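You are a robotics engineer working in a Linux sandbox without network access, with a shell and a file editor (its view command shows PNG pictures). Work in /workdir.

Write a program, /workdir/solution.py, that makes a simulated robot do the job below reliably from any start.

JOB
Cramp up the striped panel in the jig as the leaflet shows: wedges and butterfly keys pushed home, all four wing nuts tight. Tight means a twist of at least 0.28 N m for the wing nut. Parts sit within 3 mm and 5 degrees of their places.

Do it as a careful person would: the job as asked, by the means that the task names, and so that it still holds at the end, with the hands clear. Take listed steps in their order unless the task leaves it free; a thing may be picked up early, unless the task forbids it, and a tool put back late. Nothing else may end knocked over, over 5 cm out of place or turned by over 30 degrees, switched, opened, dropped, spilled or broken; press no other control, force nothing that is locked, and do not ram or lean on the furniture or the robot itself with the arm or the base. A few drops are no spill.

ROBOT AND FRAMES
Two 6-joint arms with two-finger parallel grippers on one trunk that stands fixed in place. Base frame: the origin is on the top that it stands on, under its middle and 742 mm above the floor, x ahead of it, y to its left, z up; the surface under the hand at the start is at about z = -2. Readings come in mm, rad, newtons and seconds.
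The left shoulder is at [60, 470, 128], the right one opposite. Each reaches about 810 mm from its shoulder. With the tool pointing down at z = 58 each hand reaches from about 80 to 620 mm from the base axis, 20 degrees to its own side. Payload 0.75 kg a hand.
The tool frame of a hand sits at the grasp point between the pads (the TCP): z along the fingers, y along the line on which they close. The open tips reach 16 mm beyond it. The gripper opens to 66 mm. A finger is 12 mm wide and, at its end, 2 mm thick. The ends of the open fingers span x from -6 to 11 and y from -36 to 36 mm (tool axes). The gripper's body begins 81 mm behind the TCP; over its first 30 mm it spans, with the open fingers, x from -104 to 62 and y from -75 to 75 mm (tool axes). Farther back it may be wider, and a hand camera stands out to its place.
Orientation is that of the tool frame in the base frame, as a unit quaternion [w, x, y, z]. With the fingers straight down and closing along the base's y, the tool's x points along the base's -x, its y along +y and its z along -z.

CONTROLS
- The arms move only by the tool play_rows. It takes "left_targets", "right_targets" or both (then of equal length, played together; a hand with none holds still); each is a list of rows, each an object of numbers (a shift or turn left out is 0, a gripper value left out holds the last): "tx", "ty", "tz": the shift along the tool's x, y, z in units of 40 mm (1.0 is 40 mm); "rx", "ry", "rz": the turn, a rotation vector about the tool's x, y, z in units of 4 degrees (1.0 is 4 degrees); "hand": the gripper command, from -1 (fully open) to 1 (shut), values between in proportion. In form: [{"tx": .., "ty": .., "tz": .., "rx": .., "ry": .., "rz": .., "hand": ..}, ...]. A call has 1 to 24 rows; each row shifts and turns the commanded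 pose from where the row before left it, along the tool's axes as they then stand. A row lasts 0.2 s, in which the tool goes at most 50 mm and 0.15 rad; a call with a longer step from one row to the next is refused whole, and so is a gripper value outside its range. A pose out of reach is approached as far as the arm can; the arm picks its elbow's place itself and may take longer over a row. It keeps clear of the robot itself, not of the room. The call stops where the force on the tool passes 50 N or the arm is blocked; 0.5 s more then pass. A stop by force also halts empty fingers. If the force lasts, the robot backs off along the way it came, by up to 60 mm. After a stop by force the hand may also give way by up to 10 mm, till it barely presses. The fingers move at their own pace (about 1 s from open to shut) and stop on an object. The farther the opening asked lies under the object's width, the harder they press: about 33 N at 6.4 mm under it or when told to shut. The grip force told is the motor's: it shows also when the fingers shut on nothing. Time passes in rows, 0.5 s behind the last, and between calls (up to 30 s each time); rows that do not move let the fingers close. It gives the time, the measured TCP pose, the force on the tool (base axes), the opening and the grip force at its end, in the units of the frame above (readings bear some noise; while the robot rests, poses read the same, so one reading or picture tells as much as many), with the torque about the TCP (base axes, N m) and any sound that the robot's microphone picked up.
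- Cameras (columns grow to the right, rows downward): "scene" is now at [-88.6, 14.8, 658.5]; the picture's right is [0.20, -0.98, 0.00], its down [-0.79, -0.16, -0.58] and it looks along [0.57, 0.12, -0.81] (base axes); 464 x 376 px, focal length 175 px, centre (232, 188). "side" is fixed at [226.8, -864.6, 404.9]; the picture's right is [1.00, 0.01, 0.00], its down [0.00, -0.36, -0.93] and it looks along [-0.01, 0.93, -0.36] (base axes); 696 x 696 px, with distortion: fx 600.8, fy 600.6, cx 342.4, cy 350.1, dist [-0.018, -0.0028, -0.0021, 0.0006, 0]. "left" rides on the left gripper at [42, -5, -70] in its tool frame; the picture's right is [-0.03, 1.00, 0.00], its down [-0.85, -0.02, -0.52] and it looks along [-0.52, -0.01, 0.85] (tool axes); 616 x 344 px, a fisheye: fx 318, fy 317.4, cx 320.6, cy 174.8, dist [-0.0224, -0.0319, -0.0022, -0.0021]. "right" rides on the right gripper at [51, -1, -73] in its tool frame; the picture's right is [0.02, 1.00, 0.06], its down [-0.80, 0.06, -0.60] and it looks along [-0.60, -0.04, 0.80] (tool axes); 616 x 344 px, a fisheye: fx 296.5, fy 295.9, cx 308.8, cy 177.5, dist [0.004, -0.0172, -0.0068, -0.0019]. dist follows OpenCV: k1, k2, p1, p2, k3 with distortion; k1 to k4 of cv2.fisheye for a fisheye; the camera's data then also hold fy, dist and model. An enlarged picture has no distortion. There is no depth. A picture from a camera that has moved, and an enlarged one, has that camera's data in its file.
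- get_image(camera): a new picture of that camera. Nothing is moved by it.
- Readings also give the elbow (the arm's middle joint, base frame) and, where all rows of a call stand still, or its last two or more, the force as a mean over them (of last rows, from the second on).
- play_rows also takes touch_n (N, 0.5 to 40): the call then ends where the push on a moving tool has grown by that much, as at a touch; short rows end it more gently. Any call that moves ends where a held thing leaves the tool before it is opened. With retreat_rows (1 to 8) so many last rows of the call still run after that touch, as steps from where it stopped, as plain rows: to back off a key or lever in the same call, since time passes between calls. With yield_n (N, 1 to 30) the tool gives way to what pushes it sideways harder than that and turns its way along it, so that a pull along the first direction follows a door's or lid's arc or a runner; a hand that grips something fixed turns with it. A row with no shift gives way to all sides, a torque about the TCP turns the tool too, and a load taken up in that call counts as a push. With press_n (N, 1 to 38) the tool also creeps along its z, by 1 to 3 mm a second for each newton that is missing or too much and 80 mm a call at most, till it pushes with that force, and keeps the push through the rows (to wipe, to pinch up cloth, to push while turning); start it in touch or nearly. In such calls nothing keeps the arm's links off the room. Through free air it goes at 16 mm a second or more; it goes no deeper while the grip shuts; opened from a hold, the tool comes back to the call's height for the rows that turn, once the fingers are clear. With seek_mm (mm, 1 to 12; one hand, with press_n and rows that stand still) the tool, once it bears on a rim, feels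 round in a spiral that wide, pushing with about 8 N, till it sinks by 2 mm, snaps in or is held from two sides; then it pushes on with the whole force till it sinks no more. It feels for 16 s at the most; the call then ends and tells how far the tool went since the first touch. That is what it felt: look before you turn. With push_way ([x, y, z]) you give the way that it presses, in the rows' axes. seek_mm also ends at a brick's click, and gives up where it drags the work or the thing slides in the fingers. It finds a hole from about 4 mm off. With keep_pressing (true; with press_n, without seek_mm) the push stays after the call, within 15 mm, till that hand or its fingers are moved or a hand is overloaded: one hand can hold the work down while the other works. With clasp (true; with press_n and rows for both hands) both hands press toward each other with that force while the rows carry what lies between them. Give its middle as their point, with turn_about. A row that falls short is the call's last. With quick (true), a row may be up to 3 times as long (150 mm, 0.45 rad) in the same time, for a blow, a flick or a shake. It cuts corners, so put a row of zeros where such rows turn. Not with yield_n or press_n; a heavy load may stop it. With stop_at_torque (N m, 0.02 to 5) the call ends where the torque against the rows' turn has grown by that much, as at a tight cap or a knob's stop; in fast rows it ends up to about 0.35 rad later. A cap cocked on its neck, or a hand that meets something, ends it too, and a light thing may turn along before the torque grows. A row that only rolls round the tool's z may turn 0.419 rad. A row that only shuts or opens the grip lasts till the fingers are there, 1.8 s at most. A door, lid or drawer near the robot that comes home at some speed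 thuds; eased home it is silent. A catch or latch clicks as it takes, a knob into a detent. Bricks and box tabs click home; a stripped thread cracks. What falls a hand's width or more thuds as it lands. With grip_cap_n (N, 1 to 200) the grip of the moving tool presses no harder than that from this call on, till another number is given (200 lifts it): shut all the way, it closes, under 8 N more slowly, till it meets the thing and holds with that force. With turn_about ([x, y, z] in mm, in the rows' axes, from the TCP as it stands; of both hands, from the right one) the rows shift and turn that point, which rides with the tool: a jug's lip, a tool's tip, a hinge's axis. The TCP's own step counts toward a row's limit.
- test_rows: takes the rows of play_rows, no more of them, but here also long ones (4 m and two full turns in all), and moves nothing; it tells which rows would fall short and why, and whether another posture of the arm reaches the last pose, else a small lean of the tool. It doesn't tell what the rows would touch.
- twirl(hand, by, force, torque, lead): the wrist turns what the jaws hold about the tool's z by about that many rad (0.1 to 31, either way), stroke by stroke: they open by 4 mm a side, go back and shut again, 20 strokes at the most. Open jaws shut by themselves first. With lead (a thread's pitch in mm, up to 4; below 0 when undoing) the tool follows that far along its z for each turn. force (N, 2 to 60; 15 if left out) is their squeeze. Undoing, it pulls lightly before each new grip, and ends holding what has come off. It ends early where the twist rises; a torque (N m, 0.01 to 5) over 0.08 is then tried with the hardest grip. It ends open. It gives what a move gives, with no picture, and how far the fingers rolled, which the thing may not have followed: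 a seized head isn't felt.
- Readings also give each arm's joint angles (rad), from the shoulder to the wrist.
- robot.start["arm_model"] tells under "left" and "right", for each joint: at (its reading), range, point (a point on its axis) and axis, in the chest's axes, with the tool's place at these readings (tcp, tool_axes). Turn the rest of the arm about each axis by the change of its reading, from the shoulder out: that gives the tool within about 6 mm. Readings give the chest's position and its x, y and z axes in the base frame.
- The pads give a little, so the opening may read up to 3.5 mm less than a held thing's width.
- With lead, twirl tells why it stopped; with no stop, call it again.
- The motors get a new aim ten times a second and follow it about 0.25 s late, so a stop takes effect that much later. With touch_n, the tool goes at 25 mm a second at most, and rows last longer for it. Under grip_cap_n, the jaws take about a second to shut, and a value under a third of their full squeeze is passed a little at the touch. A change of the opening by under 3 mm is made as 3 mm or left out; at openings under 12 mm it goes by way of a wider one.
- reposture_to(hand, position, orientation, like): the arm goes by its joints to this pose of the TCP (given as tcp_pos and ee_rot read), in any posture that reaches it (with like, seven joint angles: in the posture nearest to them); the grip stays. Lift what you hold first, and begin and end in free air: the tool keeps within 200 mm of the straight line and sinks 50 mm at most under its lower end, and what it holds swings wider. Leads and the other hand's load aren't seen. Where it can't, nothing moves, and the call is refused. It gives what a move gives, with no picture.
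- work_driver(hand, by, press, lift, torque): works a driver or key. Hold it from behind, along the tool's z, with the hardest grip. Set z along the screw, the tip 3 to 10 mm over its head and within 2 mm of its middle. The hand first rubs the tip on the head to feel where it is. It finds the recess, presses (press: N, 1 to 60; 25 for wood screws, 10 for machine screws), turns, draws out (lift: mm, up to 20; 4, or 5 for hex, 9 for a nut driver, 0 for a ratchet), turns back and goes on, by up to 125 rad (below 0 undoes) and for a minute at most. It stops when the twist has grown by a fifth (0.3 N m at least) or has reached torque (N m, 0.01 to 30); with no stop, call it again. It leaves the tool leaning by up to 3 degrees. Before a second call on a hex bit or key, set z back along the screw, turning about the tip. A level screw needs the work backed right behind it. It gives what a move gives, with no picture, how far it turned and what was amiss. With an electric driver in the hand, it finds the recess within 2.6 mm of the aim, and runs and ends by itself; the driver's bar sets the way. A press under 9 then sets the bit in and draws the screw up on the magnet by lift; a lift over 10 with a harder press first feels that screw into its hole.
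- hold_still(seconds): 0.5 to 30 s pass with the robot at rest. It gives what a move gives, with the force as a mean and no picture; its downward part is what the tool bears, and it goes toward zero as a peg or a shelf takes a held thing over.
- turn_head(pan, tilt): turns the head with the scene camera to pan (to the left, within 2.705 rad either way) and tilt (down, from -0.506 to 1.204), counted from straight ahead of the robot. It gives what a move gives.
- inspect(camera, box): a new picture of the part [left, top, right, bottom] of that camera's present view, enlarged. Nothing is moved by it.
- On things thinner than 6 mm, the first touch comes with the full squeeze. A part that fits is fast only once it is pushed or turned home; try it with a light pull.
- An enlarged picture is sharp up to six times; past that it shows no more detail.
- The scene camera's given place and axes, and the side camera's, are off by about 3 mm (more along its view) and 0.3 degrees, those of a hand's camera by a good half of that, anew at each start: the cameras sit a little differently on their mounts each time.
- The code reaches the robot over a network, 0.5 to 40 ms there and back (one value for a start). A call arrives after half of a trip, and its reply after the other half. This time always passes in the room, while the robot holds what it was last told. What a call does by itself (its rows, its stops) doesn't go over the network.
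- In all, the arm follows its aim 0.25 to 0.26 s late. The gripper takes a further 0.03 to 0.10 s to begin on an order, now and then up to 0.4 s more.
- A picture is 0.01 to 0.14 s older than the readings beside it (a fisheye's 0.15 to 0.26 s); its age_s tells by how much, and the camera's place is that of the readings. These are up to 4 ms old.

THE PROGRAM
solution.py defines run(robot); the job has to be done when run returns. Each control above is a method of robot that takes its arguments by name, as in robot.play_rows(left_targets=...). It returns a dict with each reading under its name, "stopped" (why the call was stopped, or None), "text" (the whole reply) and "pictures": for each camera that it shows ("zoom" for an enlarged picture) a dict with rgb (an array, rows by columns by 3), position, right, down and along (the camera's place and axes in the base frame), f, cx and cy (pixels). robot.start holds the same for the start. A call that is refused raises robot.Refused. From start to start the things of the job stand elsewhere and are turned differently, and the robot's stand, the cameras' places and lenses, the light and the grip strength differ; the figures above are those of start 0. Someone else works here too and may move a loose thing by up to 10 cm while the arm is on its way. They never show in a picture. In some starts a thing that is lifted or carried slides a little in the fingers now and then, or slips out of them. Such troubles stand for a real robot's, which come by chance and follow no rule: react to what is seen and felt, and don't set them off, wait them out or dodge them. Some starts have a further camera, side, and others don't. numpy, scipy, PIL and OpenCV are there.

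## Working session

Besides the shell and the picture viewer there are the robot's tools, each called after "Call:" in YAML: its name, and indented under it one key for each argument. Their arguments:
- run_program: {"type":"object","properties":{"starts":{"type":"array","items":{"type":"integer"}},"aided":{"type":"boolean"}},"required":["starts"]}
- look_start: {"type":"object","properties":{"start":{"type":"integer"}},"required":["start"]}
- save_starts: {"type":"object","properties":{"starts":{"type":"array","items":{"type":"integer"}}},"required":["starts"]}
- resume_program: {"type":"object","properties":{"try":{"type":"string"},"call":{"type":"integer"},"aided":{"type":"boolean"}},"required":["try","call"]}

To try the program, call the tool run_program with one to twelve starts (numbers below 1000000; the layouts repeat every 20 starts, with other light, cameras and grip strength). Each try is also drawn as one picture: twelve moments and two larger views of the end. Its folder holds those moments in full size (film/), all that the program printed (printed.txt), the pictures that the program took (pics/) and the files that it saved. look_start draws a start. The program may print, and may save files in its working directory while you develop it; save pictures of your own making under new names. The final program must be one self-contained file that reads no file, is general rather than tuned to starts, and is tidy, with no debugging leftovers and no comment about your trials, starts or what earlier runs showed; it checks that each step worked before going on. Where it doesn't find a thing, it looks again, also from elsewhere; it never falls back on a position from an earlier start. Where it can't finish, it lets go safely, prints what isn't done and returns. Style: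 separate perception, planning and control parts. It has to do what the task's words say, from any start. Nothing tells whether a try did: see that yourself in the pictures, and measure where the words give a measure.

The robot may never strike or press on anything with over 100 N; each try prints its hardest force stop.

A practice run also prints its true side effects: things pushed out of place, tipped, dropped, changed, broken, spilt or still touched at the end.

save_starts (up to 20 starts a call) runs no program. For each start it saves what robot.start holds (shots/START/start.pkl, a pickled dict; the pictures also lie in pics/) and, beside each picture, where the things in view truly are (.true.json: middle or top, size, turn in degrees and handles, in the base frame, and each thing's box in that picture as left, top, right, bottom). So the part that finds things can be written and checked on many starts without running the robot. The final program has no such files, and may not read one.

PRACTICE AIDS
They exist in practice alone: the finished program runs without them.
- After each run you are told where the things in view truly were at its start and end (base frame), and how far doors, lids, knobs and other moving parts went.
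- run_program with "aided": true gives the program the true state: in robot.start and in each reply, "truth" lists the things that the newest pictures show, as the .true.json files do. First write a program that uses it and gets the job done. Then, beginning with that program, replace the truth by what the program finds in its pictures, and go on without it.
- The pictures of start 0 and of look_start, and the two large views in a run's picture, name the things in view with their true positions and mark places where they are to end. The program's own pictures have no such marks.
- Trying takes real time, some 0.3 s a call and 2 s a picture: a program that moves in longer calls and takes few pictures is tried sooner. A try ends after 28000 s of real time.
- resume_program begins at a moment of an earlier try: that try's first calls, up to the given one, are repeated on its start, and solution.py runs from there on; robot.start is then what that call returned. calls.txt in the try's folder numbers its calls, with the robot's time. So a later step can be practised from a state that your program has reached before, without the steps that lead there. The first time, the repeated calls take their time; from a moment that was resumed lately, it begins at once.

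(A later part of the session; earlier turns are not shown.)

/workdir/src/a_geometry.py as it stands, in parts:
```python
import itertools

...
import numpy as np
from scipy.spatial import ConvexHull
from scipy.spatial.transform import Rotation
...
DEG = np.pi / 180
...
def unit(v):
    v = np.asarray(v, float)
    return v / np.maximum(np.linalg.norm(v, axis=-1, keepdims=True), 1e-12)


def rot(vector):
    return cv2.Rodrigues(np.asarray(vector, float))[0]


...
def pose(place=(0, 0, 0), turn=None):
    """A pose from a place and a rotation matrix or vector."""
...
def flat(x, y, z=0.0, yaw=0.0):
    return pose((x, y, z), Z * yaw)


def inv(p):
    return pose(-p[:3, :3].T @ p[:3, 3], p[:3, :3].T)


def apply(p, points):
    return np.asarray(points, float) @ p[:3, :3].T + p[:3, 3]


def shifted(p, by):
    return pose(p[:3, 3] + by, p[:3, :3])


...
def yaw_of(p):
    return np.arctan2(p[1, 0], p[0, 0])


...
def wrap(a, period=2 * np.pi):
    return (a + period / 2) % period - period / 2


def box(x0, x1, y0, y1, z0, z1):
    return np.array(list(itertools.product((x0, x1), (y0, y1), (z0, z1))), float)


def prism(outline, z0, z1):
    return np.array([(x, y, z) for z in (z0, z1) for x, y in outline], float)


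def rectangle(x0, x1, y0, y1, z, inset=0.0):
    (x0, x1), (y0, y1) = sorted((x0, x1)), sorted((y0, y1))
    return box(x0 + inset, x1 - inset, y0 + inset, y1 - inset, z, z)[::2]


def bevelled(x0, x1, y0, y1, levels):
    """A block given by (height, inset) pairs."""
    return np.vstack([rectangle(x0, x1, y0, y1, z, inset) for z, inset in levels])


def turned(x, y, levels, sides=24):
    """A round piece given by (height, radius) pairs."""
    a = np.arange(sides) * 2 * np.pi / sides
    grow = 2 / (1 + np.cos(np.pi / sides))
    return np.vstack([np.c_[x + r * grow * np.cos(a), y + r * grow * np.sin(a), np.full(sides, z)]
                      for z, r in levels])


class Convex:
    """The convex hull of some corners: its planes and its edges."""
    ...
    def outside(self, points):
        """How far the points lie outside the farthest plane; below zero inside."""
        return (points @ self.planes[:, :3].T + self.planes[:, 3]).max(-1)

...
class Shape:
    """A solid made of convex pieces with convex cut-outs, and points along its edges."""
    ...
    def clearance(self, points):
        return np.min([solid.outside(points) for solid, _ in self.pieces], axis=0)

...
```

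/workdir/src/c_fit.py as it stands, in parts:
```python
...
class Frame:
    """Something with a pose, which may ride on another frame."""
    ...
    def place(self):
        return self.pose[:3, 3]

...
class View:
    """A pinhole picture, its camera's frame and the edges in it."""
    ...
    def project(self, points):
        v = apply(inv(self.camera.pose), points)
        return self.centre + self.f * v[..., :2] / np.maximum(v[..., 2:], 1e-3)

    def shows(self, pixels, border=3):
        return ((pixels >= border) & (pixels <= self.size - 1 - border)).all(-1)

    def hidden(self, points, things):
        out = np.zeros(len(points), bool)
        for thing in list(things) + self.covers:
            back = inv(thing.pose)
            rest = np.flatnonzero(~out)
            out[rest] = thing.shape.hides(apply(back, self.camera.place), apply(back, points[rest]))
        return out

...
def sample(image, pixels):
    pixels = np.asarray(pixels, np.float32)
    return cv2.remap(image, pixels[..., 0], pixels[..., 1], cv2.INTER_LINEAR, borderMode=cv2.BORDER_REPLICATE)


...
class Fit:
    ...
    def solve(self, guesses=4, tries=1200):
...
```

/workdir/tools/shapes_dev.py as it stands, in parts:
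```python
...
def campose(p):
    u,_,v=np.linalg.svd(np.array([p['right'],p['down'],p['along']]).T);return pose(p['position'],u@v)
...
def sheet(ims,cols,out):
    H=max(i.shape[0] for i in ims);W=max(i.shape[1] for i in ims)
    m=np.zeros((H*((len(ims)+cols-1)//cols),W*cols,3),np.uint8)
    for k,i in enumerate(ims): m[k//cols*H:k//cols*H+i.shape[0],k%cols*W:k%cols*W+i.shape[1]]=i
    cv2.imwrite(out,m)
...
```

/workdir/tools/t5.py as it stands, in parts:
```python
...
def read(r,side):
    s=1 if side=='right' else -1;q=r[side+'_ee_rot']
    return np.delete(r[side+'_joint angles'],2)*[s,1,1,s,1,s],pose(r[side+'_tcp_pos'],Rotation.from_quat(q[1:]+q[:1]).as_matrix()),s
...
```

View /workdir/view/a.png

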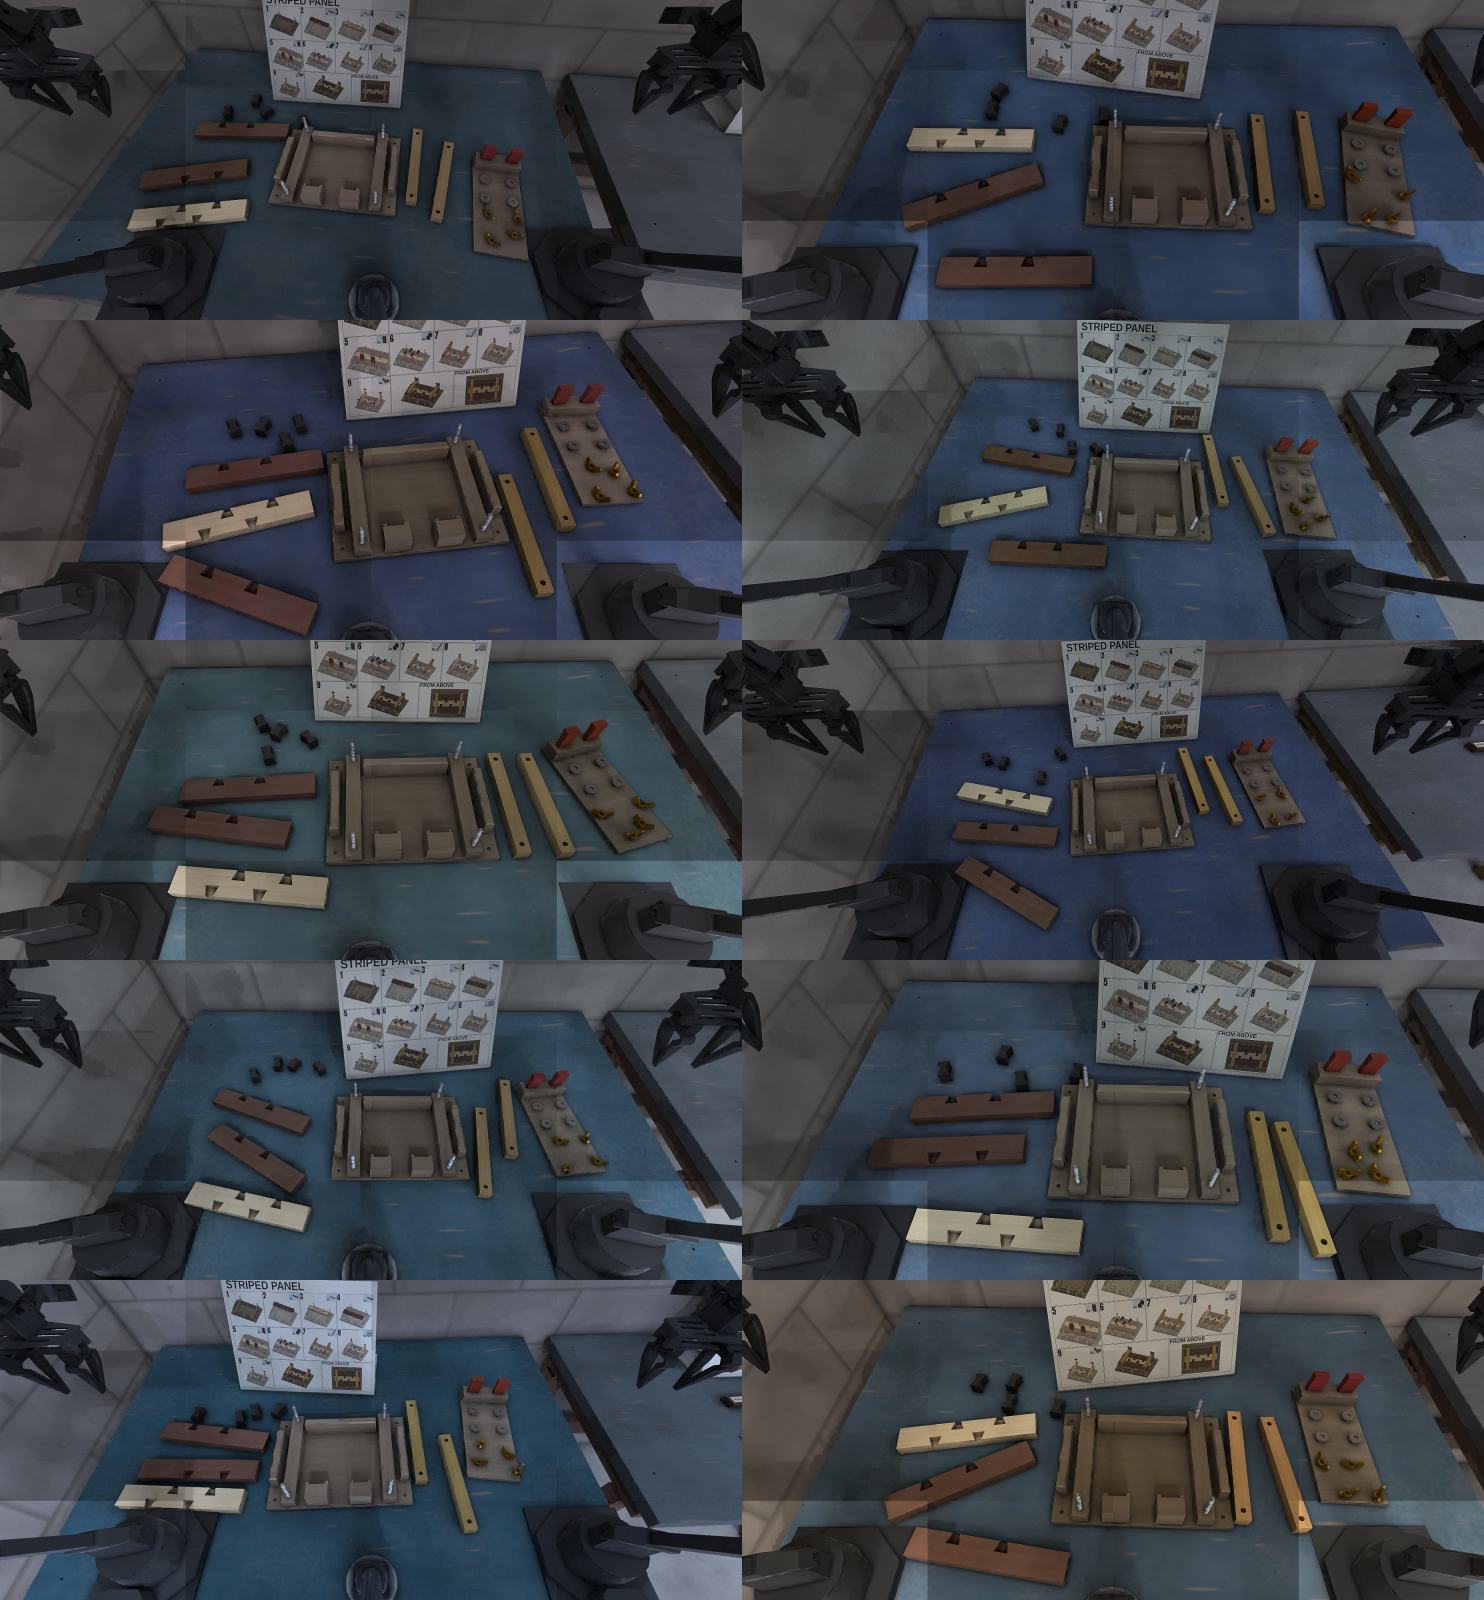

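```bash
cd /workdir && cat > src/d_parts.py <<'E'
from c_fit import *
# ======================================================================================
# MODELS: the parts and their places in the jig (nominal mm; z = 0 is a thing's foot)
# ======================================================================================

RAIL_TOP, PANEL_TOP, BAR_TOP, WASHER_TOP, STUD_TOP = 34.0, 54.0, 78.0, 82.5, 90.0
FENCE, STAVE_WIDTH, POCKET_DEPTH, POCKETS = 78.1, 52.0, 10.0, (22.0, -65.0)
STUD_X, STUD_Y, SLOT_Y, WEDGE_LEAN = 106.0, 112.0, 48.0, 4 * DEG
FINGERTIP = np.array([4.0, 0.0, 15.0])


def jig_pieces():
    pieces = [[box(-124.9, 124.9, -164.9, 164.9, 0, 12)],
              [bevelled(FENCE, 96.2, -90, 90, [(12, 0), (49, 0), (52, 3)])]]
    for s in (1, -1):
        pieces += [[box(-121.9, 121.9, s * 97.1, s * 126.9, 12, RAIL_TOP)],
                   [bevelled(-70, 70, s * 140.45, s * 158, [(12, 0), (43, 0), (46, 3)])],
                   [np.vstack([rectangle(-122, x, s * 24, s * 72, z) for x, z in ((-84, 12), (-89.45, 54))])]]
        pieces += [[bevelled(-95, -82.15, s * a, s * b, [(12, 0), (52, 0), (54, 2)])]
                   for a, b in ((24, SLOT_Y - 15.65), (SLOT_Y + 15.65, 72))]
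        for t in (1, -1):
            pieces += [[turned(t * STUD_X, s * STUD_Y, [(RAIL_TOP, 3.95), (88.4, 3.95), (STUD_TOP, 2.95)], 20)],
                       [turned(t * 105, s * 148, [(11, 4), (12.2, 4)], 20)]]
    return pieces


def stave_pieces(pockets):
    cuts = [prism([(x - 6.4, s * 26), (x + 6.4, s * 26), (x + 12.4, s * 6.6), (x - 12.4, s * 6.6)], 20 - POCKET_DEPTH, 20)
            for x, s in pockets]
    return [[bevelled(-140, 140, -26, 26, [(0, 0.4), (0.4, 0), (20, 0)])] + cuts]


def key_pieces():
    return [[[(side * (half - inset), end * max(y - inset, 0), z)
              for side in (1, -1) for half, y in ((6, 0), (12, 19)) for z, inset in ((0, 1), (1.3, 0), (24, 0))]]
            for end in (1, -1)]


def nut_pieces():
    wing = [(6, 1), (12, 3), (19, 11), (19.5, 18), (16, 22), (11, 20), (6, 11)]
    return ([[turned(0, 0, [(0, 8), (10, 8)]), turned(0, 0, [(0, 4.3), (10, 4.3)])]]
            + [[[(s * x, y, z) for x, z in wing for y in (-2, 2)]] for s in (1, -1)])


def finger_pieces(side):
    """A finger in tool axes, with the inner edge of its tip at y = 0."""
    def slab(outline):
        return [(x, side * y, z) for x, z, outer in outline for y in (0.104 * (14.2 - z), outer)]

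    waist = [(-20.6, -40, 25.8), (20.2, -40, 25.8)]
    knuckle = [(x, z, 25.8) for x, z in ((27.2, -47.6), (28.7, -52.4), (27.2, -57.2), (20, -81), (-20, -81), (-25.4, -53))]
    return [[slab([(-0.5, 14.2, 1.45), (9.5, 14.2, 1.45)] + waist)], [slab(waist + knuckle)]]


PIECES = {
    "jig": jig_pieces(),
    "tray": [[box(-140, 140, -62, 62, 0, 10)], [box(98, 136, -60, 60, 10, 36)]],
    "dark stave": stave_pieces([(x, 1) for x in POCKETS]),
    "light stave": stave_pieces([(-s * x, s) for x in POCKETS for s in (1, -1)]),
    "key": key_pieces(),
    "wedge": [[np.vstack([rectangle(-15, 15, -3.5, 3.5, 0), rectangle(-15, 15, -8.4, 8.4, 70)])]],
    "bar": [[box(-124, 124, -14, 14, 0, 24)] + [turned(x, 0, [(0, 4.8), (24, 4.8)]) for x in (-STUD_X, STUD_X)]],
    "washer": [[turned(0, 0, [(0, 12), (4.5, 12)], 36), turned(0, 0, [(0, 4.5), (4.5, 4.5)])]],
    "nut": nut_pieces(),
}


@functools.cache
def shape_of(kind, scale):
    return Shape(PIECES[kind], scale, spacing=0.5 if kind in ("key", "washer", "nut") else 1.0)


class Thing(Frame):
    """A part of the job, the jig or the tray."""

    def __init__(self, kind, scale, at=None):
        super().__init__(at, None, shape_of(kind, scale))
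        self.kind = kind
        self.size = np.ptp(self.shape.hull.corners, axis=0)

    @property
    def corners(self):
        return apply(self.pose, self.shape.hull.corners)

    @property
    def middle(self):
        return apply(self.pose, self.shape.hull.middle)
E
sed -i 's/^import itertools/import functools\nimport itertools/' src/a_geometry.py
cat > tools/t12.py <<'E'
import pickle,json,time
from shapes_dev import *
from d_parts import *
np.set_printoptions(precision=2,suppress=True,linewidth=200)
def pano(st):
    LOG,PICS,am=pickle.load(open(f'runs/008_start{st}/log.pkl','rb'))
    W=PICS[0]['pic']['rgb']
    def t(q):
        b=q['box'];return (q['pic']['rgb']*(W[b[1]:b[3],b[0]:b[2]].mean((0,1))/q['pic']['rgb'].mean((0,1)))).clip(0,255).astype(np.uint8)
    im=np.vstack([np.hstack([t(PICS[1+4*j+i]) for i in range(4)]) for j in range(3)])
    p=dict(PICS[1]['pic']);p['rgb']=im;return View(p,Frame(campose(p)))
if __name__=='__main__':
    ims=[]
    for st in (0,3,9):
        v=pano(st);g=np.stack([*np.meshgrid(np.arange(760,-60,-2.),np.arange(720,-720,-2.),indexing='ij'),np.full((410,720),15.)],-1)
        c=sample(v.soft,v.project(g));ims.append((c[...,::-1]*1.8).clip(0,255).astype(np.uint8))
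        l=np.log(c+4);w=l[...,0]-l[...,2];w-=np.median(w[60:350,80:640]);b=l[...,2]-np.median(l[60:350,80:640,2])
        ims.append((np.stack([0*w,-b*255,w*255],-1)).clip(0,255).astype(np.uint8))
    sheet(ims,2,'view/a.png')
    print(pickle.load(open('shots/0/start.pkl','rb'))['arm_model']['right']['range'])
E
python tools/t12.py
```

```text
[[-3.05433, 3.05433], [-1.81514, 1.22173], [0.0, 0.0], [0.03491, 3.10669], [-3.05433, 3.05433], [-1.8326, 2.19911], [-3.05433, 3.05433]]
```

View /workdir/view/a.png

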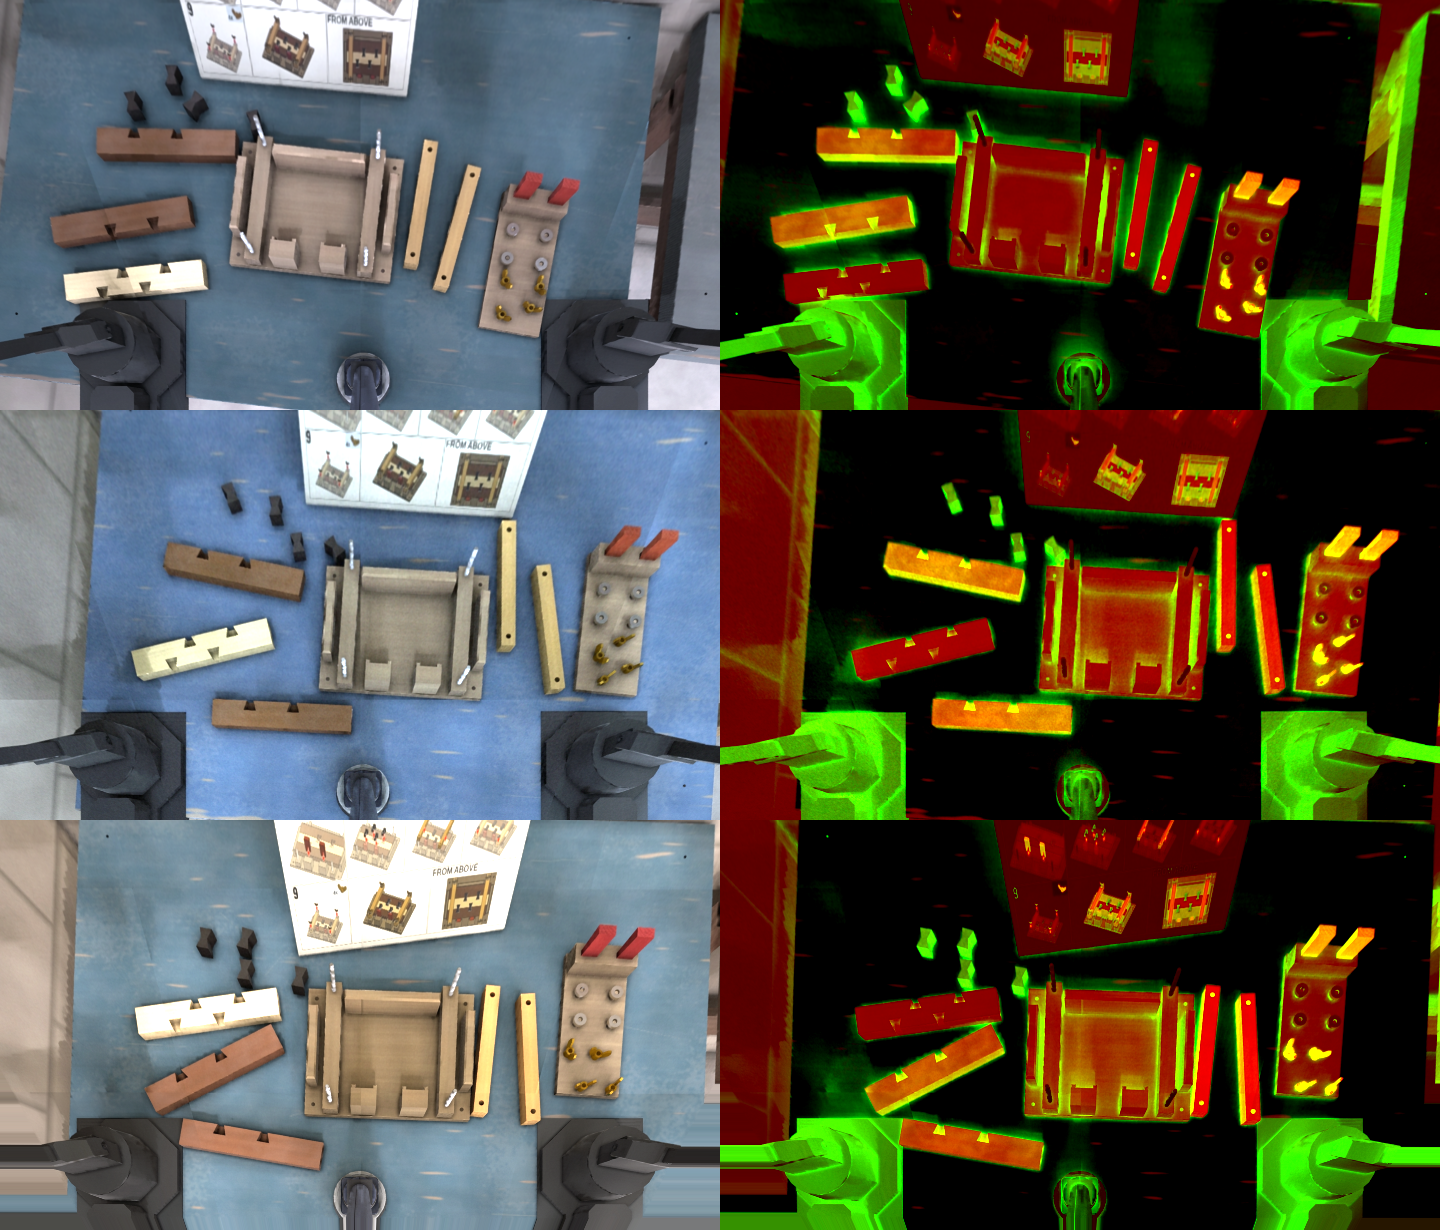

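```bash
cd /workdir && cat > src/e_survey.py <<'E'
from d_parts import *
# ======================================================================================
# PERCEPTION: finding the things on the table
# ======================================================================================


class Trouble(Exception):
    """A step did not work."""


class Overhead:
    """A view redrawn from straight above at some height, with colours relative to the ground's."""

    def __init__(self, view, middle, half, step=3.0):
        self.view, self.step = view, step
        xs, ys = (np.arange(-h, h + step / 2, step) for h in np.broadcast_to(half, 2))
        self.places = middle + np.stack(np.meshgrid(xs, ys, [0.0], indexing="ij"), -1)[:, :, 0]
        pixels = view.project(self.places)
        self.free = view.shows(pixels)
        self.tones = np.log(sample(view.soft, pixels) + 4)
        warmth = self.warmth
        self.tones -= np.median(self.tones[warmth <= np.percentile(warmth, 60)], axis=0)

    @property
    def warmth(self):
        return self.tones[..., 0] - self.tones[..., 2]

    def likeness(self, kind):
        """How much each place looks like a thing of that kind (0 to 1)."""
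        if kind == "key":
            value = np.minimum(-self.tones[..., 2] / 0.7, (0.45 - self.tones[..., 0]) / 0.3)
        elif kind == "leaflet":
            value = np.minimum(self.tones[..., 2] / 0.25, self.tones[..., 0] / 0.7)
        else:
            value = self.warmth / (1.0 if kind == "nut" else 0.45)
        return (value.clip(0, 1) * self.free).astype(np.float32)

    def exclude(self, things):
        self.free &= ~self.view.hidden(self.places.reshape(-1, 3) - Z * 2, things).reshape(self.free.shape)

    def blobs(self, kind, size, count):
        """Level poses at which an oblong of that size stands out."""
        likeness = self.likeness(kind)
        half, rim = np.asarray(size[:2]) / 2, 12.0
        steps = np.arange(-(n := int((np.hypot(*half) + rim) / self.step) + 1), n + 1) * self.step
        grid = np.stack(np.meshgrid(steps, steps, indexing="ij"), -1)
        yaws, scores = np.arange(0, np.pi, 8.0 / half.max()), []
        for yaw in yaws:
            beyond = (np.abs(grid @ rot(Z * yaw)[:2, :2]) - half).max(-1)
            inside, around = beyond <= 0, (beyond > 0.4 * rim) & (beyond < rim)
            scores.append(cv2.filter2D(likeness, -1, inside / inside.sum() - 0.7 * around / around.sum()))
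        best, which, found = np.max(scores, 0), np.argmax(scores, 0), []
        while len(found) < count and best.max() > 0.2:
            at = np.unravel_index(best.argmax(), best.shape)
            found.append(flat(*self.places[at], yaws[which[at]]))
            best[(np.abs(apply(inv(found[-1]), self.places)[..., :2]) < 1.2 * half).all(-1)] = 0
        return found


def best_fit(views, choices, doubt, others, guesses=3):
    """Fits each of the things chosen; gives (support, thing) of the one that fits best."""
    results = [(Fit(views, [thing], {thing: doubt}, others, spacing=3).solve(guesses, 600).support(), thing)
               for thing in choices]
    return max(((share * count / (count + 8), thing) for (share, count), thing in results),
               key=lambda result: result[0], default=(0.0, None))


class Scene:
    """What is known of the things. Their sizes share one scale, which the jig gives."""

    TABLE = -3.0
    MIDDLE, HALF = np.array([360.0, 0.0, 0.0]), (400, 720)

    def __init__(self, view):
        self.scale, self.things = 1.0, []
        self.jig = self._find_jig(view)
        self.things.append(self.jig)

    def of(self, *kinds):
        return [thing for thing in self.things if thing.kind in kinds]

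    def overhead(self, view, height):
        overhead = Overhead(view, self.MIDDLE + Z * (self.TABLE + height), self.HALF)
        overhead.exclude(self.things)
        return overhead

    def _find_jig(self, view):
        eye, results = view.camera.place, []
        for at in self.overhead(view, 15).blobs("jig", Thing("jig", 1.0).size, 3):
            for yaw in (0, np.pi):
                jig = Thing("jig", 1.0, at @ flat(0, 0, -15, yaw))
                ray = np.r_[apply(inv(jig.pose), eye), 0, 0, 0]
                doubt = np.diag(np.square([10, 10, 0, 0, 0, 0.05])) + np.outer(ray, ray) * 0.05 ** 2
                results.append(best_fit([view], [jig], doubt, [], guesses=6))
            support, jig = max(results, key=lambda result: result[0])
            if support > 0.5:
                self.scale = float((eye[2] - self.TABLE) / (eye[2] - jig.place[2]))
                return Thing("jig", self.scale, pose(eye + (jig.place - eye) * self.scale, jig.pose[:3, :3]))
        raise Trouble("the jig is not to be seen")

    def find(self, view, kinds, count):
        """Adds things of these kinds, which lie on the table, till there are so many."""
        size = Thing(kinds[0], self.scale).size
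        height = min(size[2] * 0.7, 8 if kinds[0] == "tray" else 20)
        small = size.max() < 60
        yaws = np.arange(4) * np.pi / 4 if small else (0, np.pi)
        doubt = [5, 5, 0, 0, 0, 0.25] if small else [6, 6, 1.5, 0, 0, 0.04]
        for at in self.overhead(view, height).blobs(kinds[0], size, count + 6):
            if len(self.of(*kinds)) < count:
                choices = [Thing(kind, self.scale, at @ flat(0, 0, -height, yaw)) for kind in kinds for yaw in yaws]
                support, thing = best_fit([view], choices, doubt, self.things)
                print(thing.kind, round(support,2), end='; ')
                if support > 0.5 and all(other.shape.hull.outside(apply(inv(other.pose), thing.middle)) > 3
                                         for other in self.things):
                    self.things.append(thing)
E
cat > tools/t13.py <<'E'
from t12 import *
from e_survey import *
import glob
def truth(st):
    out={}
    for f in glob.glob(f'shots/{st%20}/pics/*.true.json'):
        for t in json.load(open(f))['things']: out[tuple(t['centre'])]=t
    return list(out.values())
if __name__=='__main__':
  for st in range(10):
    v=pano(st);t0=time.time();s=Scene(v);T=truth(st);sv=[t for t in T if 'stave' in t['name']][0]
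    print('\n==',st,'S',round(s.scale,3),round(sv['size'][0]/280,3),sv['foot_top_z'][0],'jig',s.jig.place,round(yaw_of(s.jig.pose)/DEG,1),Fit([v],[s.jig],{}).support())
    for kinds,n in((['tray'],1),(['dark stave','light stave'],3),(['bar'],2),(['key'],4)): s.find(v,kinds,n)
    print(round(time.time()-t0,1))
    for th in s.things[2:]:
        t=min(T,key=lambda t:np.linalg.norm(th.middle-t['centre']));print(th.kind[0]+t['name'][0],(th.middle-t['centre']).round().astype(int),round(wrap(yaw_of(th.pose)/DEG-t['yaw'],360 if 'dark' in th.kind else 180)),end=' ')
E
python tools/t13.py
```

```text
== 0 S 0.991 0.986 -2.0 jig [342.28  88.79  -3.  ] -6.5 (0.7262739736506197, 1148)
tray 0.66; light stave 0.86; dark stave 0.87; dark stave 0.83; bar 0.81; bar 0.69; key 0.23; key 0.17; key 0.3; key 0.29; key 0.78; key 0.24; key 0.28; key 0.31; key 0.14; key 0.23; 5.7
ll [ 0 -2 -3] 0 dd [ 2 -3 -2] 0 dd [ 1 -3 -3] 0 bc [ 1 -7 -1] 0 bc [ 1 -6 -1] -1 kb [ 1 -4 -1] 0 
== 1 S 0.951 0.943 -10.0 jig [ 326.94 -107.35   -3.  ] -2.2 (0.7399093339896184, 1508)
tray 0.77; dark stave 0.85; dark stave 0.89; dark stave 0.26; light stave 0.89; bar 0.84; bar 0.86; key 0.79; key 0.32; key 0.74; key 0.27; key 0.25; key 0.83; key 0.28; key 0.22; key 0.71; 5.1
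dd [-1 -4  4] 0 dd [ 0 -4  4] 0 ll [ 2 -4  4] 0 bc [ 0 -8  7] 0 bc [ 0 -9  7] 0 kb [ 1 -6  6] 0 kb [ 1 -6  6] 0 kb [ 0 -6  6] 0 kb [ 0 -6  6] 0 
== 2 S 1.027 1.025 -1.0 jig [320.91 -83.4   -3.  ] 6.9 (0.738934881135007, 1604)
tray 0.71; dark stave 0.9; dark stave 0.32; light stave 0.9; dark stave 0.88; bar 0.9; bar 0.45; bar 0.36; bar 0.3; bar 0.91; key 0.83; key 0.83; key 0.24; key 0.77; key 0.35; key 0.42; key 0.8; key 0.6; 5.2
dd [ 5  4 -1] 0 ll [ 5  4 -1] 0 dd [ 5  4 -1] 0 bc [ 5  2 -2] 0 bc [ 5  2 -3] 0 kb [ 7  5 -2] 0 kb [ 7  4 -2] 0 kb [ 7  5 -2] 0 kb [ 6  4 -2] 0 
== 3 S 0.996 0.993 0.0 jig [321.12 -87.7   -3.  ] -3.7 (0.6823932405292151, 1158)
tray 0.66; dark stave 0.8; dark stave 0.26; dark stave 0.83; light stave 0.84; bar 0.85; bar 0.51; bar 0.86; key 0.77; key 0.7; key 0.76; key 0.75; key 0.71; key 0.37; key 0.31; key 0.38; key 0.37; key 0.47; 5.0
dd [-4 -4 -4] 0 dd [-2 -4 -5] 0 ll [-3 -4 -5] 0 bc [-2 -7 -3] 0 bc [-1 -8 -4] 0 kb [-3 -4 -3] 1 kb [-4 -5 -3] 0 kb [-3 -5 -3] 0 Traceback (most recent call last):
  File "/workdir/tools/t13.py", line 11, in <module>
    v=pano(st);t0=time.time();s=Scene(v);T=truth(st);sv=[t for t in T if 'stave' in t['name']][0]
                                ~~~~~^^^
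  File "/workdir/src/e_survey.py", line 76, in __init__
    self.jig = self._find_jig(view)
               ~~~~~~~~~~~~~~^^^^^^
  File "/workdir/src/e_survey.py", line 99, in _find_jig
    raise Trouble("the jig is not to be seen")
e_survey.Trouble: the jig is not to be seen
```

```bash
cd /workdir && python - <<'E'
import sys;sys.path.insert(0,'tools')
from t13 import *
v=pano(4);s=Scene.__new__(Scene);s.things=[]
o=s.overhead(v,15);print([(b[:3,3],yaw_of(b)) for b in o.blobs('jig',Thing('jig',1.).size,3)])
ims=[np.repeat((o.likeness(k)*255).astype(np.uint8)[::-1,::-1,None],3,2) for k in('jig','key','leaflet')]
v=pano(3);o=s.overhead(v,15)
ims+=[np.repeat((o.likeness(k)*255).astype(np.uint8)[::-1,::-1,None],3,2) for k in('jig','key','leaflet')]
v=pano(0);o=s.overhead(v,15)
ims+=[np.repeat((o.likeness(k)*255).astype(np.uint8)[::-1,::-1,None],3,2) for k in('jig','key','leaflet')]
sheet(ims,3,'view/a.png')
E
```

```text
[(array([365., -33.,  12.]), np.float64(1.600970285021225)), (array([ 398., -462.,   12.]), np.float64(1.7465130382049727)), (array([ 344., -189.,   12.]), np.float64(1.600970285021225))]
```

View /workdir/view/a.png

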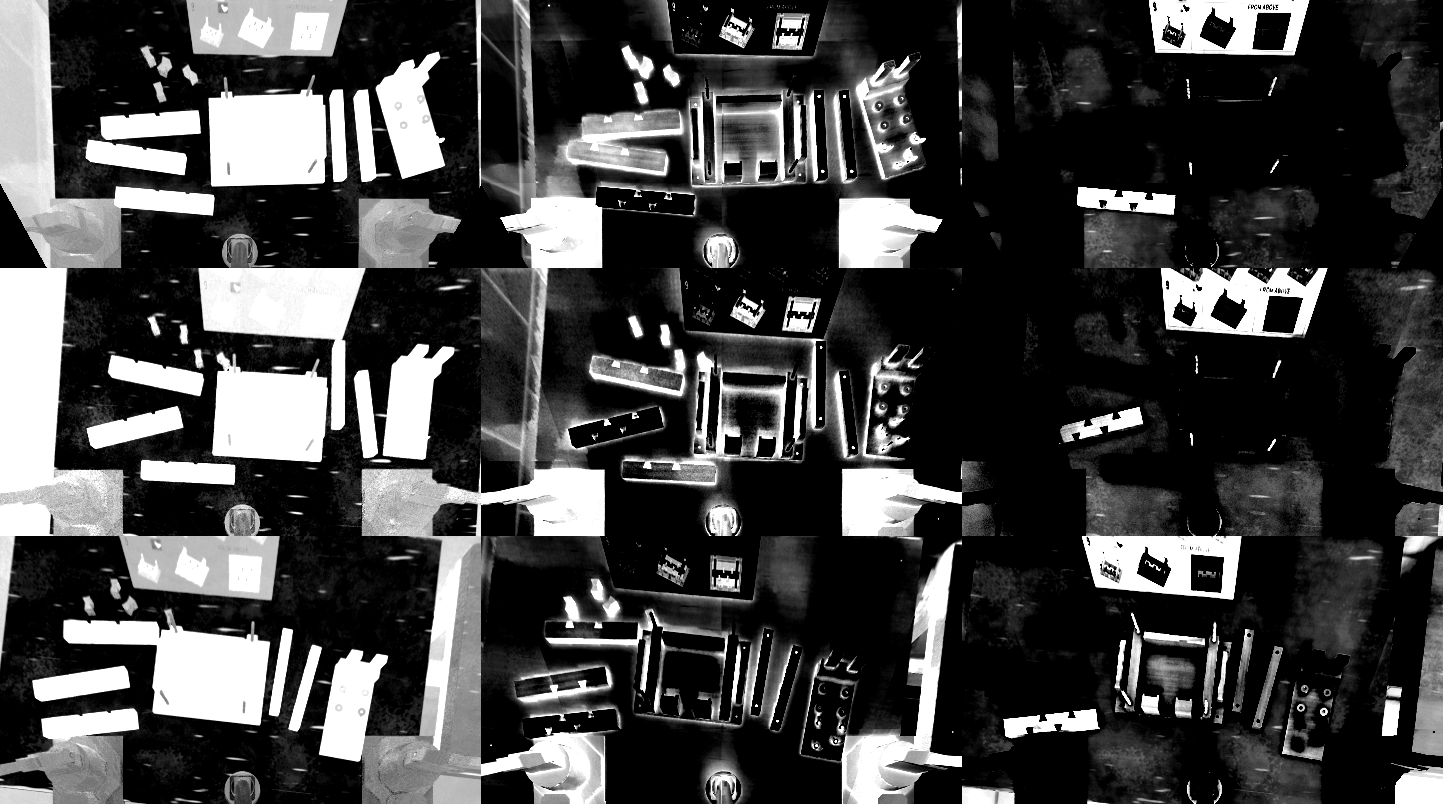

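```bash
cd /workdir && python - <<'E'
s=open('src/e_survey.py').read()
a=s.index("    def likeness");b=s.index("    def blobs")
s=s[:a]+'''    def likeness(self, kind):
        """How much each place looks like a thing of that kind (0 to 1)."""
        red, green, blue = np.moveaxis(self.tones, -1, 0)
        value = {"key": np.minimum(np.minimum(-blue / 0.6, (0.45 - red) / 0.3), (red - blue) / 0.22),
                 "leaflet": np.minimum(blue / 0.25, red / 0.7),
                 "washer": np.minimum(np.minimum((red - blue) / 0.2, (blue + 0.5) / 0.2), (0.9 - red + blue) / 0.4),
                 "wedge": (red - green - 0.55) / 0.3,
                 "nut": (green - blue - 0.5) / 0.5}.get(kind, (red - blue) / 0.45)
        return (value.clip(0, 1) * self.free).astype(np.float32)

    def exclude(self, things):
        hidden = self.view.hidden(self.places.reshape(-1, 3), things).reshape(self.free.shape)
        self.free &= ~ndimage.binary_dilation(hidden)

    def largest(self, mask):
        """The corners of the hull of a mask's largest patch."""
        labels, _ = ndimage.label(ndimage.binary_opening(mask, iterations=2))
        if not labels.any():
            return None
        places = self.places[labels == np.bincount(labels[labels > 0]).argmax()]
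        return places[ConvexHull(places[:, :2]).vertices]

    def keep_to_table(self):
        table = self.largest(self.free & (self.warmth < 0.15))
        self.free &= Convex(prism(table[:, :2], -999, 999)).outside(self.places) < -8

'''+s[b:]
a=s.index("    def __init__(self, view):\n        self.scale")
s=s[:a]+'''    def __init__(self, view, shoulders):
        self.scale, self.things = 1.0, []
        self.fixtures = [Frame(shape=Shape(trunk_pieces(shoulders), spacing=50))]
        self.jig = self._find_jig(view)
        self.things.append(self.jig)
        self.find(view, STAVES, 3)
        self._find_leaflet(view)

    def of(self, *kinds):
        return [thing for thing in self.things if thing.kind in kinds]

    def overhead(self, view, height):
        overhead = Overhead(view, self.MIDDLE + Z * (self.TABLE + height), self.HALF)
        overhead.keep_to_table()
        overhead.exclude(self.things + self.fixtures)
        return overhead

    def _find_jig(self, view):
        eye, overhead = view.camera.place, self.overhead(view, 15)
        for guess in (1.0, 1.06, 0.94):
            for at in overhead.blobs("jig", Thing("jig", 1.0).size * guess, 2):
                at = shifted(at, -15 * Z)
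                at = pose(eye + (at[:3, 3] - eye) / guess, at[:3, :3])
                for yaw in (0, np.pi):
                    jig = Thing("jig", 1.0, at @ flat(0, 0, 0, yaw))
                    ray = np.r_[apply(inv(jig.pose), eye), 0, 0, 0]
                    doubt = np.diag(np.square([10, 10, 0, 0, 0, 0.05])) + np.outer(ray, ray) * 0.03 ** 2
                    if best_fit([view], [jig], doubt, [], guesses=6)[0] > 0.55:
                        self.scale = float((eye[2] - self.TABLE) / (eye[2] - jig.place[2]))
                        return Thing("jig", self.scale, pose(eye + (jig.place - eye) * self.scale, jig.pose[:3, :3]))
        raise Trouble("the jig is not to be seen")

    def _find_leaflet(self, view):
        """The leaflet leans back from its foot, the longest edge of it that faces the camera."""
        overhead = self.overhead(view, 0)
        corners = overhead.largest(overhead.likeness("leaflet") > 0.7)
        if corners is not None:
            edges = np.roll(corners, -1, 0) - corners
            foot = np.argmax(np.cross(edges, Z) @ (view.camera.place - corners.mean(0)))
            back = unit(np.cross(Z, edges[foot]))
            self.fixtures.append(Frame(pose(corners[foot] + edges[foot] / 2, np.c_[back, np.cross(Z, back), Z]),
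                                       shape=Shape(leaflet_pieces(np.linalg.norm(edges[foot])), spacing=50)))

    def find(self, view, kinds, count, ground=0.0):
        """Adds things of these kinds, which stand at that height over the table, till there are so many."""
        if len(self.of(*kinds)) >= count:
            return
        size = Thing(kinds[0], self.scale).size
        height = min(size[2] * 0.7, 8 if kinds[0] == "tray" else 20)
        small = size.max() < 60
        yaws = np.arange(4) * np.pi / 4 if small else (0, np.pi)
        doubt = [5, 5, 0, 0, 0, 0.25] if small else [6, 6, 1.5, 0, 0, 0.04]
        for at in self.overhead(view, ground + height).blobs(kinds[0], size, count + 8):
            if len(self.of(*kinds)) < count:
                choices = [Thing(kind, self.scale, at @ flat(0, 0, -height, yaw)) for kind in kinds for yaw in yaws]
                self._admit(*best_fit([view], choices, doubt, self.things))

    def _admit(self, support, thing):
        print(thing.kind[0], round(support,2), end='; ')
        if support > 0.5 and all(other.shape.clearance(apply(inv(other.pose), thing.middle[None]))[0] > 2
                                 for other in self.of(thing.kind, *STAVES)):
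            self.things.append(thing)

    def find_all(self, view):
        for kinds, count in ((["tray"], 1), (STAVES, 3), (["bar"], 2), (["key"], 4)):
            self.find(view, kinds, count)
        for tray in self.of("tray"):
            for kind, seats in TRAY_SEATS.items():
                for seat in seats:
                    if len(self.of(kind)) < len(seats):
                        thing = Thing(kind, self.scale, tray.pose @ flat(*np.multiply(seat, self.scale), np.pi / 2))
                        self._admit(*best_fit([view], [thing], [1, 1, 0.5, 0, 0, 0.02], self.things))
            self.find(view, ["nut"], 4, tray.place[2] + TRAY_TOP * self.scale - self.TABLE)
'''
open('src/e_survey.py','w').write(s)
s=open('src/d_parts.py').read()
s=s.replace("FINGERTIP =",'''TRAY_TOP = 10.0
TRAY_SEATS = {"wedge": [(117, y, 12) for y in (-34, 34)], "washer": [(x, y, 19) for x in (0, 58) for y in (-34, 34)]}
STAVES = ["dark stave", "light stave"]
FINGERTIP =''')
s=s.replace("PIECES = {",'''def trunk_pieces(shoulders):
    """What stands still of the robot: the camera's post and the feet of the arms."""
    pieces = [[turned(0, 0, [(-10, 55), (40, 55)], 12)], [np.vstack([turned(x, 0, [(z, 35)], 12) for x, z in ((0, 0), (-200, 500))])]]
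    for x, y, z in shoulders:
        pieces += [[box(x - 105, x + 105, y - 108, y + 108, -10, 20)], [turned(x, y, [(0, 70), (85, 70), (z + 25, 45)], 12)]]
    return pieces


def leaflet_pieces(width):
    return [[[(x, y, z) for x, z in ((-8, 0), (180, 330), (300, 0)) for y in (-width / 2 - 10, width / 2 + 10)]]]


PIECES = {''').replace('[[box(-140, 140, -62, 62, 0, 10)], [box(98, 136, -60, 60, 10, 36)]]','[[box(-140, 140, -62, 62, 0, TRAY_TOP)], [box(98, 136, -60, 60, TRAY_TOP, 36)]]')
open('src/d_parts.py','w').write(s)
s=open('src/a_geometry.py').read().replace("from scipy.spatial import ConvexHull","from scipy import ndimage\nfrom scipy.spatial import ConvexHull");open('src/a_geometry.py','w').write(s)
E
cat > tools/t13.py <<'E'
from t12 import *
from e_survey import *
import glob
def truth(st):
    out={}
    for f in glob.glob(f'shots/{st%20}/pics/*.true.json'):
        for t in json.load(open(f))['things']: out[tuple(t['centre'])]=t
    return list(out.values())
SHO=[(60,470,128),(60,-470,128)]
if __name__=='__main__':
  for st in range(10):
    v=pano(st);t0=time.time();s=Scene(v,SHO);T=truth(st);sv=[t for t in T if 'stave' in t['name']][0]
    s.find_all(v)
    print('\n==',st,'S',round(s.scale,3),round(sv['size'][0]/280,3),sv['foot_top_z'][0],'jig',s.jig.place,round(yaw_of(s.jig.pose)/DEG,1),round(time.time()-t0,1),len(s.things),'leaf',s.fixtures[1].place,round(yaw_of(s.fixtures[1].pose)/DEG))
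    for th in s.things[1:]:
        t=min(T,key=lambda t:np.linalg.norm(th.middle-t['centre']));e=wrap(yaw_of(th.pose)/DEG-t['yaw'],360 if 'dark' in th.kind else 180)
        if th.kind not in('nut','tray') and (np.linalg.norm(th.middle-t['centre'])>15 or abs(e)>4 and th.kind!='washer'):print('BAD',th.kind,th.middle,e)
    print([apply(inv(s.of('tray')[0].pose),t.place)[:2].round() for t in s.of('nut')])
E
python tools/t13.py
```

```text
l 0.86; d 0.87; d 0.83; t 0.66; b 0.81; b 0.69; k 0.78; k 0.71; k 0.75; k 0.71; k 0.78; k 0.3; k 0.7; k 0.22; k 0.34; k 0.35; k 0.32; k 0.31; w 0.8; w 0.75; w 0.61; w 0.59; w 0.54; w 0.53; n 0.66; n 0.67; n 0.73; n 0.65; 
== 0 S 0.991 0.986 -2.0 jig [342.28  88.79  -3.  ] -6.5 8.0 20 leaf [602.  72.  -3.] -5
[array([-42., -42.]), array([-43.,  28.]), array([-88., -31.]), array([-111.,   23.])]
d 0.85; d 0.89; d 0.26; l 0.89; t 0.77; b 0.84; b 0.86; k 0.79; k 0.82; k 0.73; k 0.7; w 0.84; w 0.85; w 0.59; w 0.62; w 0.63; w 0.59; n 0.74; n 0.63; n 0.74; n 0.77; 
== 1 S 0.951 0.943 -10.0 jig [ 326.95 -107.35   -3.  ] -2.2 7.1 21 leaf [575. -18.  -3.] -10
[array([-32.,  50.]), array([-120.,   25.]), array([-52., -47.]), array([-111.,  -18.])]
d 0.9; d 0.32; l 0.9; d 0.88; t 0.71; b 0.9; b 0.45; b 0.36; b 0.91; k 0.8; k 0.82; k 0.59; k 0.77; w 0.83; w 0.78; w 0.59; w 0.63; w 0.61; w 0.64; n 0.73; n 0.75; n 0.7; n 0.77; 
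== 2 S 1.027 1.025 -1.0 jig [320.91 -83.4   -3.  ] 6.9 7.0 21 leaf [ 570.5 -196.5   -3. ] 7
[array([-57.,  15.]), array([-125.,  -48.]), array([-132.,   27.]), array([-74., -29.])]
d 0.8; d 0.27; d 0.83; l 0.84; t 0.66; b 0.85; b 0.86; k 0.66; k 0.77; k 0.75; k 0.7; w 0.68; w 0.67; w 0.49; w 0.48; w 0.44; w 0.44; n 0.64; n 0.66; n 0.69; n 0.65; 
== 3 S 0.996 0.993 0.0 jig [321.12 -87.7   -3.  ] -3.7 6.7 17 leaf [585.5 -12.   -3. ] -4
[array([-72.,  26.]), array([-38., -14.]), array([-91., -35.]), array([-119.,   13.])]
l 0.88; d 0.85; d 0.29; d 0.87; t 0.7; b 0.85; b 0.39; b 0.88; k 0.76; k 0.79; k 0.8; k 0.82; w 0.81; w 0.79; w 0.58; w 0.62; w 0.57; w 0.67; n 0.75; n 0.7; n 0.71; n 0.7; n 0.76; 
== 4 S 1.04 1.036 -1.0 jig [344.52 -79.64  -3.  ] 1.6 8.5 21 leaf [617. -15.  -3.] -1
[array([-62.,  51.]), array([-105.,  -16.]), array([-64., -49.]), array([-124.,   21.])]
d 0.8; d 0.81; d 0.24; l 0.86; t 0.71; b 0.9; b 0.51; k 0.7; k 0.78; k 0.76; k 0.76; w 0.75; w 0.76; w 0.38; w 0.4; w 0.39; w 0.47; n 0.64; n 0.65; n 0.63; n 0.62; 
== 5 S 0.965 0.979 -9.0 jig [331.31 -40.82  -3.  ] 4.8 6.7 17 leaf [606.5 -52.5  -3. ] 6
BAD bar [ 403.5  -483.      8.37] -77.99522361855917
[array([-42., -28.]), array([-122.,   31.]), array([-45.,  36.]), array([-117.,  -19.])]
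d 0.82; d 0.84; l 0.85; t 0.64; b 0.81; b 0.82; k 0.68; k 0.77; k 0.75; k 0.71; w 0.7; w 0.71; w 0.45; w 0.56; w 0.47; w 0.55; n 0.47; n 0.62; n 0.63; n 0.64; n 0.6; n 0.48; n 0.63; n 0.35; n 0.62; n 0.61; n 0.62; n 0.41; 
== 6 S 0.959 0.954 -3.0 jig [320.81 -66.42  -3.  ] 0.1 7.0 18 leaf [ 540.5 -160.5   -3. ] 6
[array([-114.,  -44.]), array([-52., -48.]), array([-123.,   34.])]
l 0.89; d 0.75; d 0.82; t 0.75; b 0.83; b 0.89; k 0.82; k 0.85; k 0.67; k 0.62; w 0.75; w 0.76; w 0.6; w 0.73; w 0.54; w 0.56; n 0.78; n 0.75; n 0.78; n 0.75; 
== 7 S 1.067 1.05 -1.0 jig [312.43 -59.01  -3.  ] -1.7 9.3 21 leaf [ 518. -108.   -3.] -10
BAD wedge [ 461.99 -551.05   48.42] -0.3575000807004045
BAD wedge [ 469.71 -478.69   48.3 ] -0.5556210872545932
BAD washer [ 338.   -537.32   20.93] -14.340798501135126
BAD washer [ 345.43 -465.15   20.79] -8.34980238474121
BAD washer [ 398.45 -544.55   20.82] 18.674933798931562
BAD washer [ 407.04 -472.76   20.97] -7.323960139893231
[array([-72.,  23.]), array([-119.,   -9.]), array([-120.,   46.]), array([-54., -24.])]
l 0.74; d 0.8; d 0.84; t 0.61; b 0.77; b 0.89; k 0.7; k 0.72; k 0.64; k 0.63; w 0.74; w 0.76; w 0.47; w 0.46; w 0.46; w 0.43; n 0.6; n 0.61; n 0.68; n 0.6; n 0.7; 
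== 8 S 1.064 1.057 -6.0 jig [307.72  79.46  -3.  ] 2.2 8.2 17 leaf [557. 138.  -3.] -3
[array([-110.,   37.]), array([-77., -41.]), array([-53.,  25.]), array([-126.,  -59.])]
d 0.88; d 0.26; d 0.88; d 0.39; l 0.88; t 0.72; b 0.83; b 0.88; k 0.69; k 0.77; k 0.76; k 0.79; w 0.85; w 0.75; w 0.62; w 0.7; w 0.65; w 0.69; n 0.76; n 0.74; n 0.74; n 0.75; 
== 9 S 1.014 1.007 -1.0 jig [296.07 -58.07  -3.  ] -2.0 7.2 21 leaf [531.5 -70.5  -3. ] 7
[array([-62.,  47.]), array([-63.,  -9.]), array([-129.,   16.]), array([-129.,  -42.])]
```

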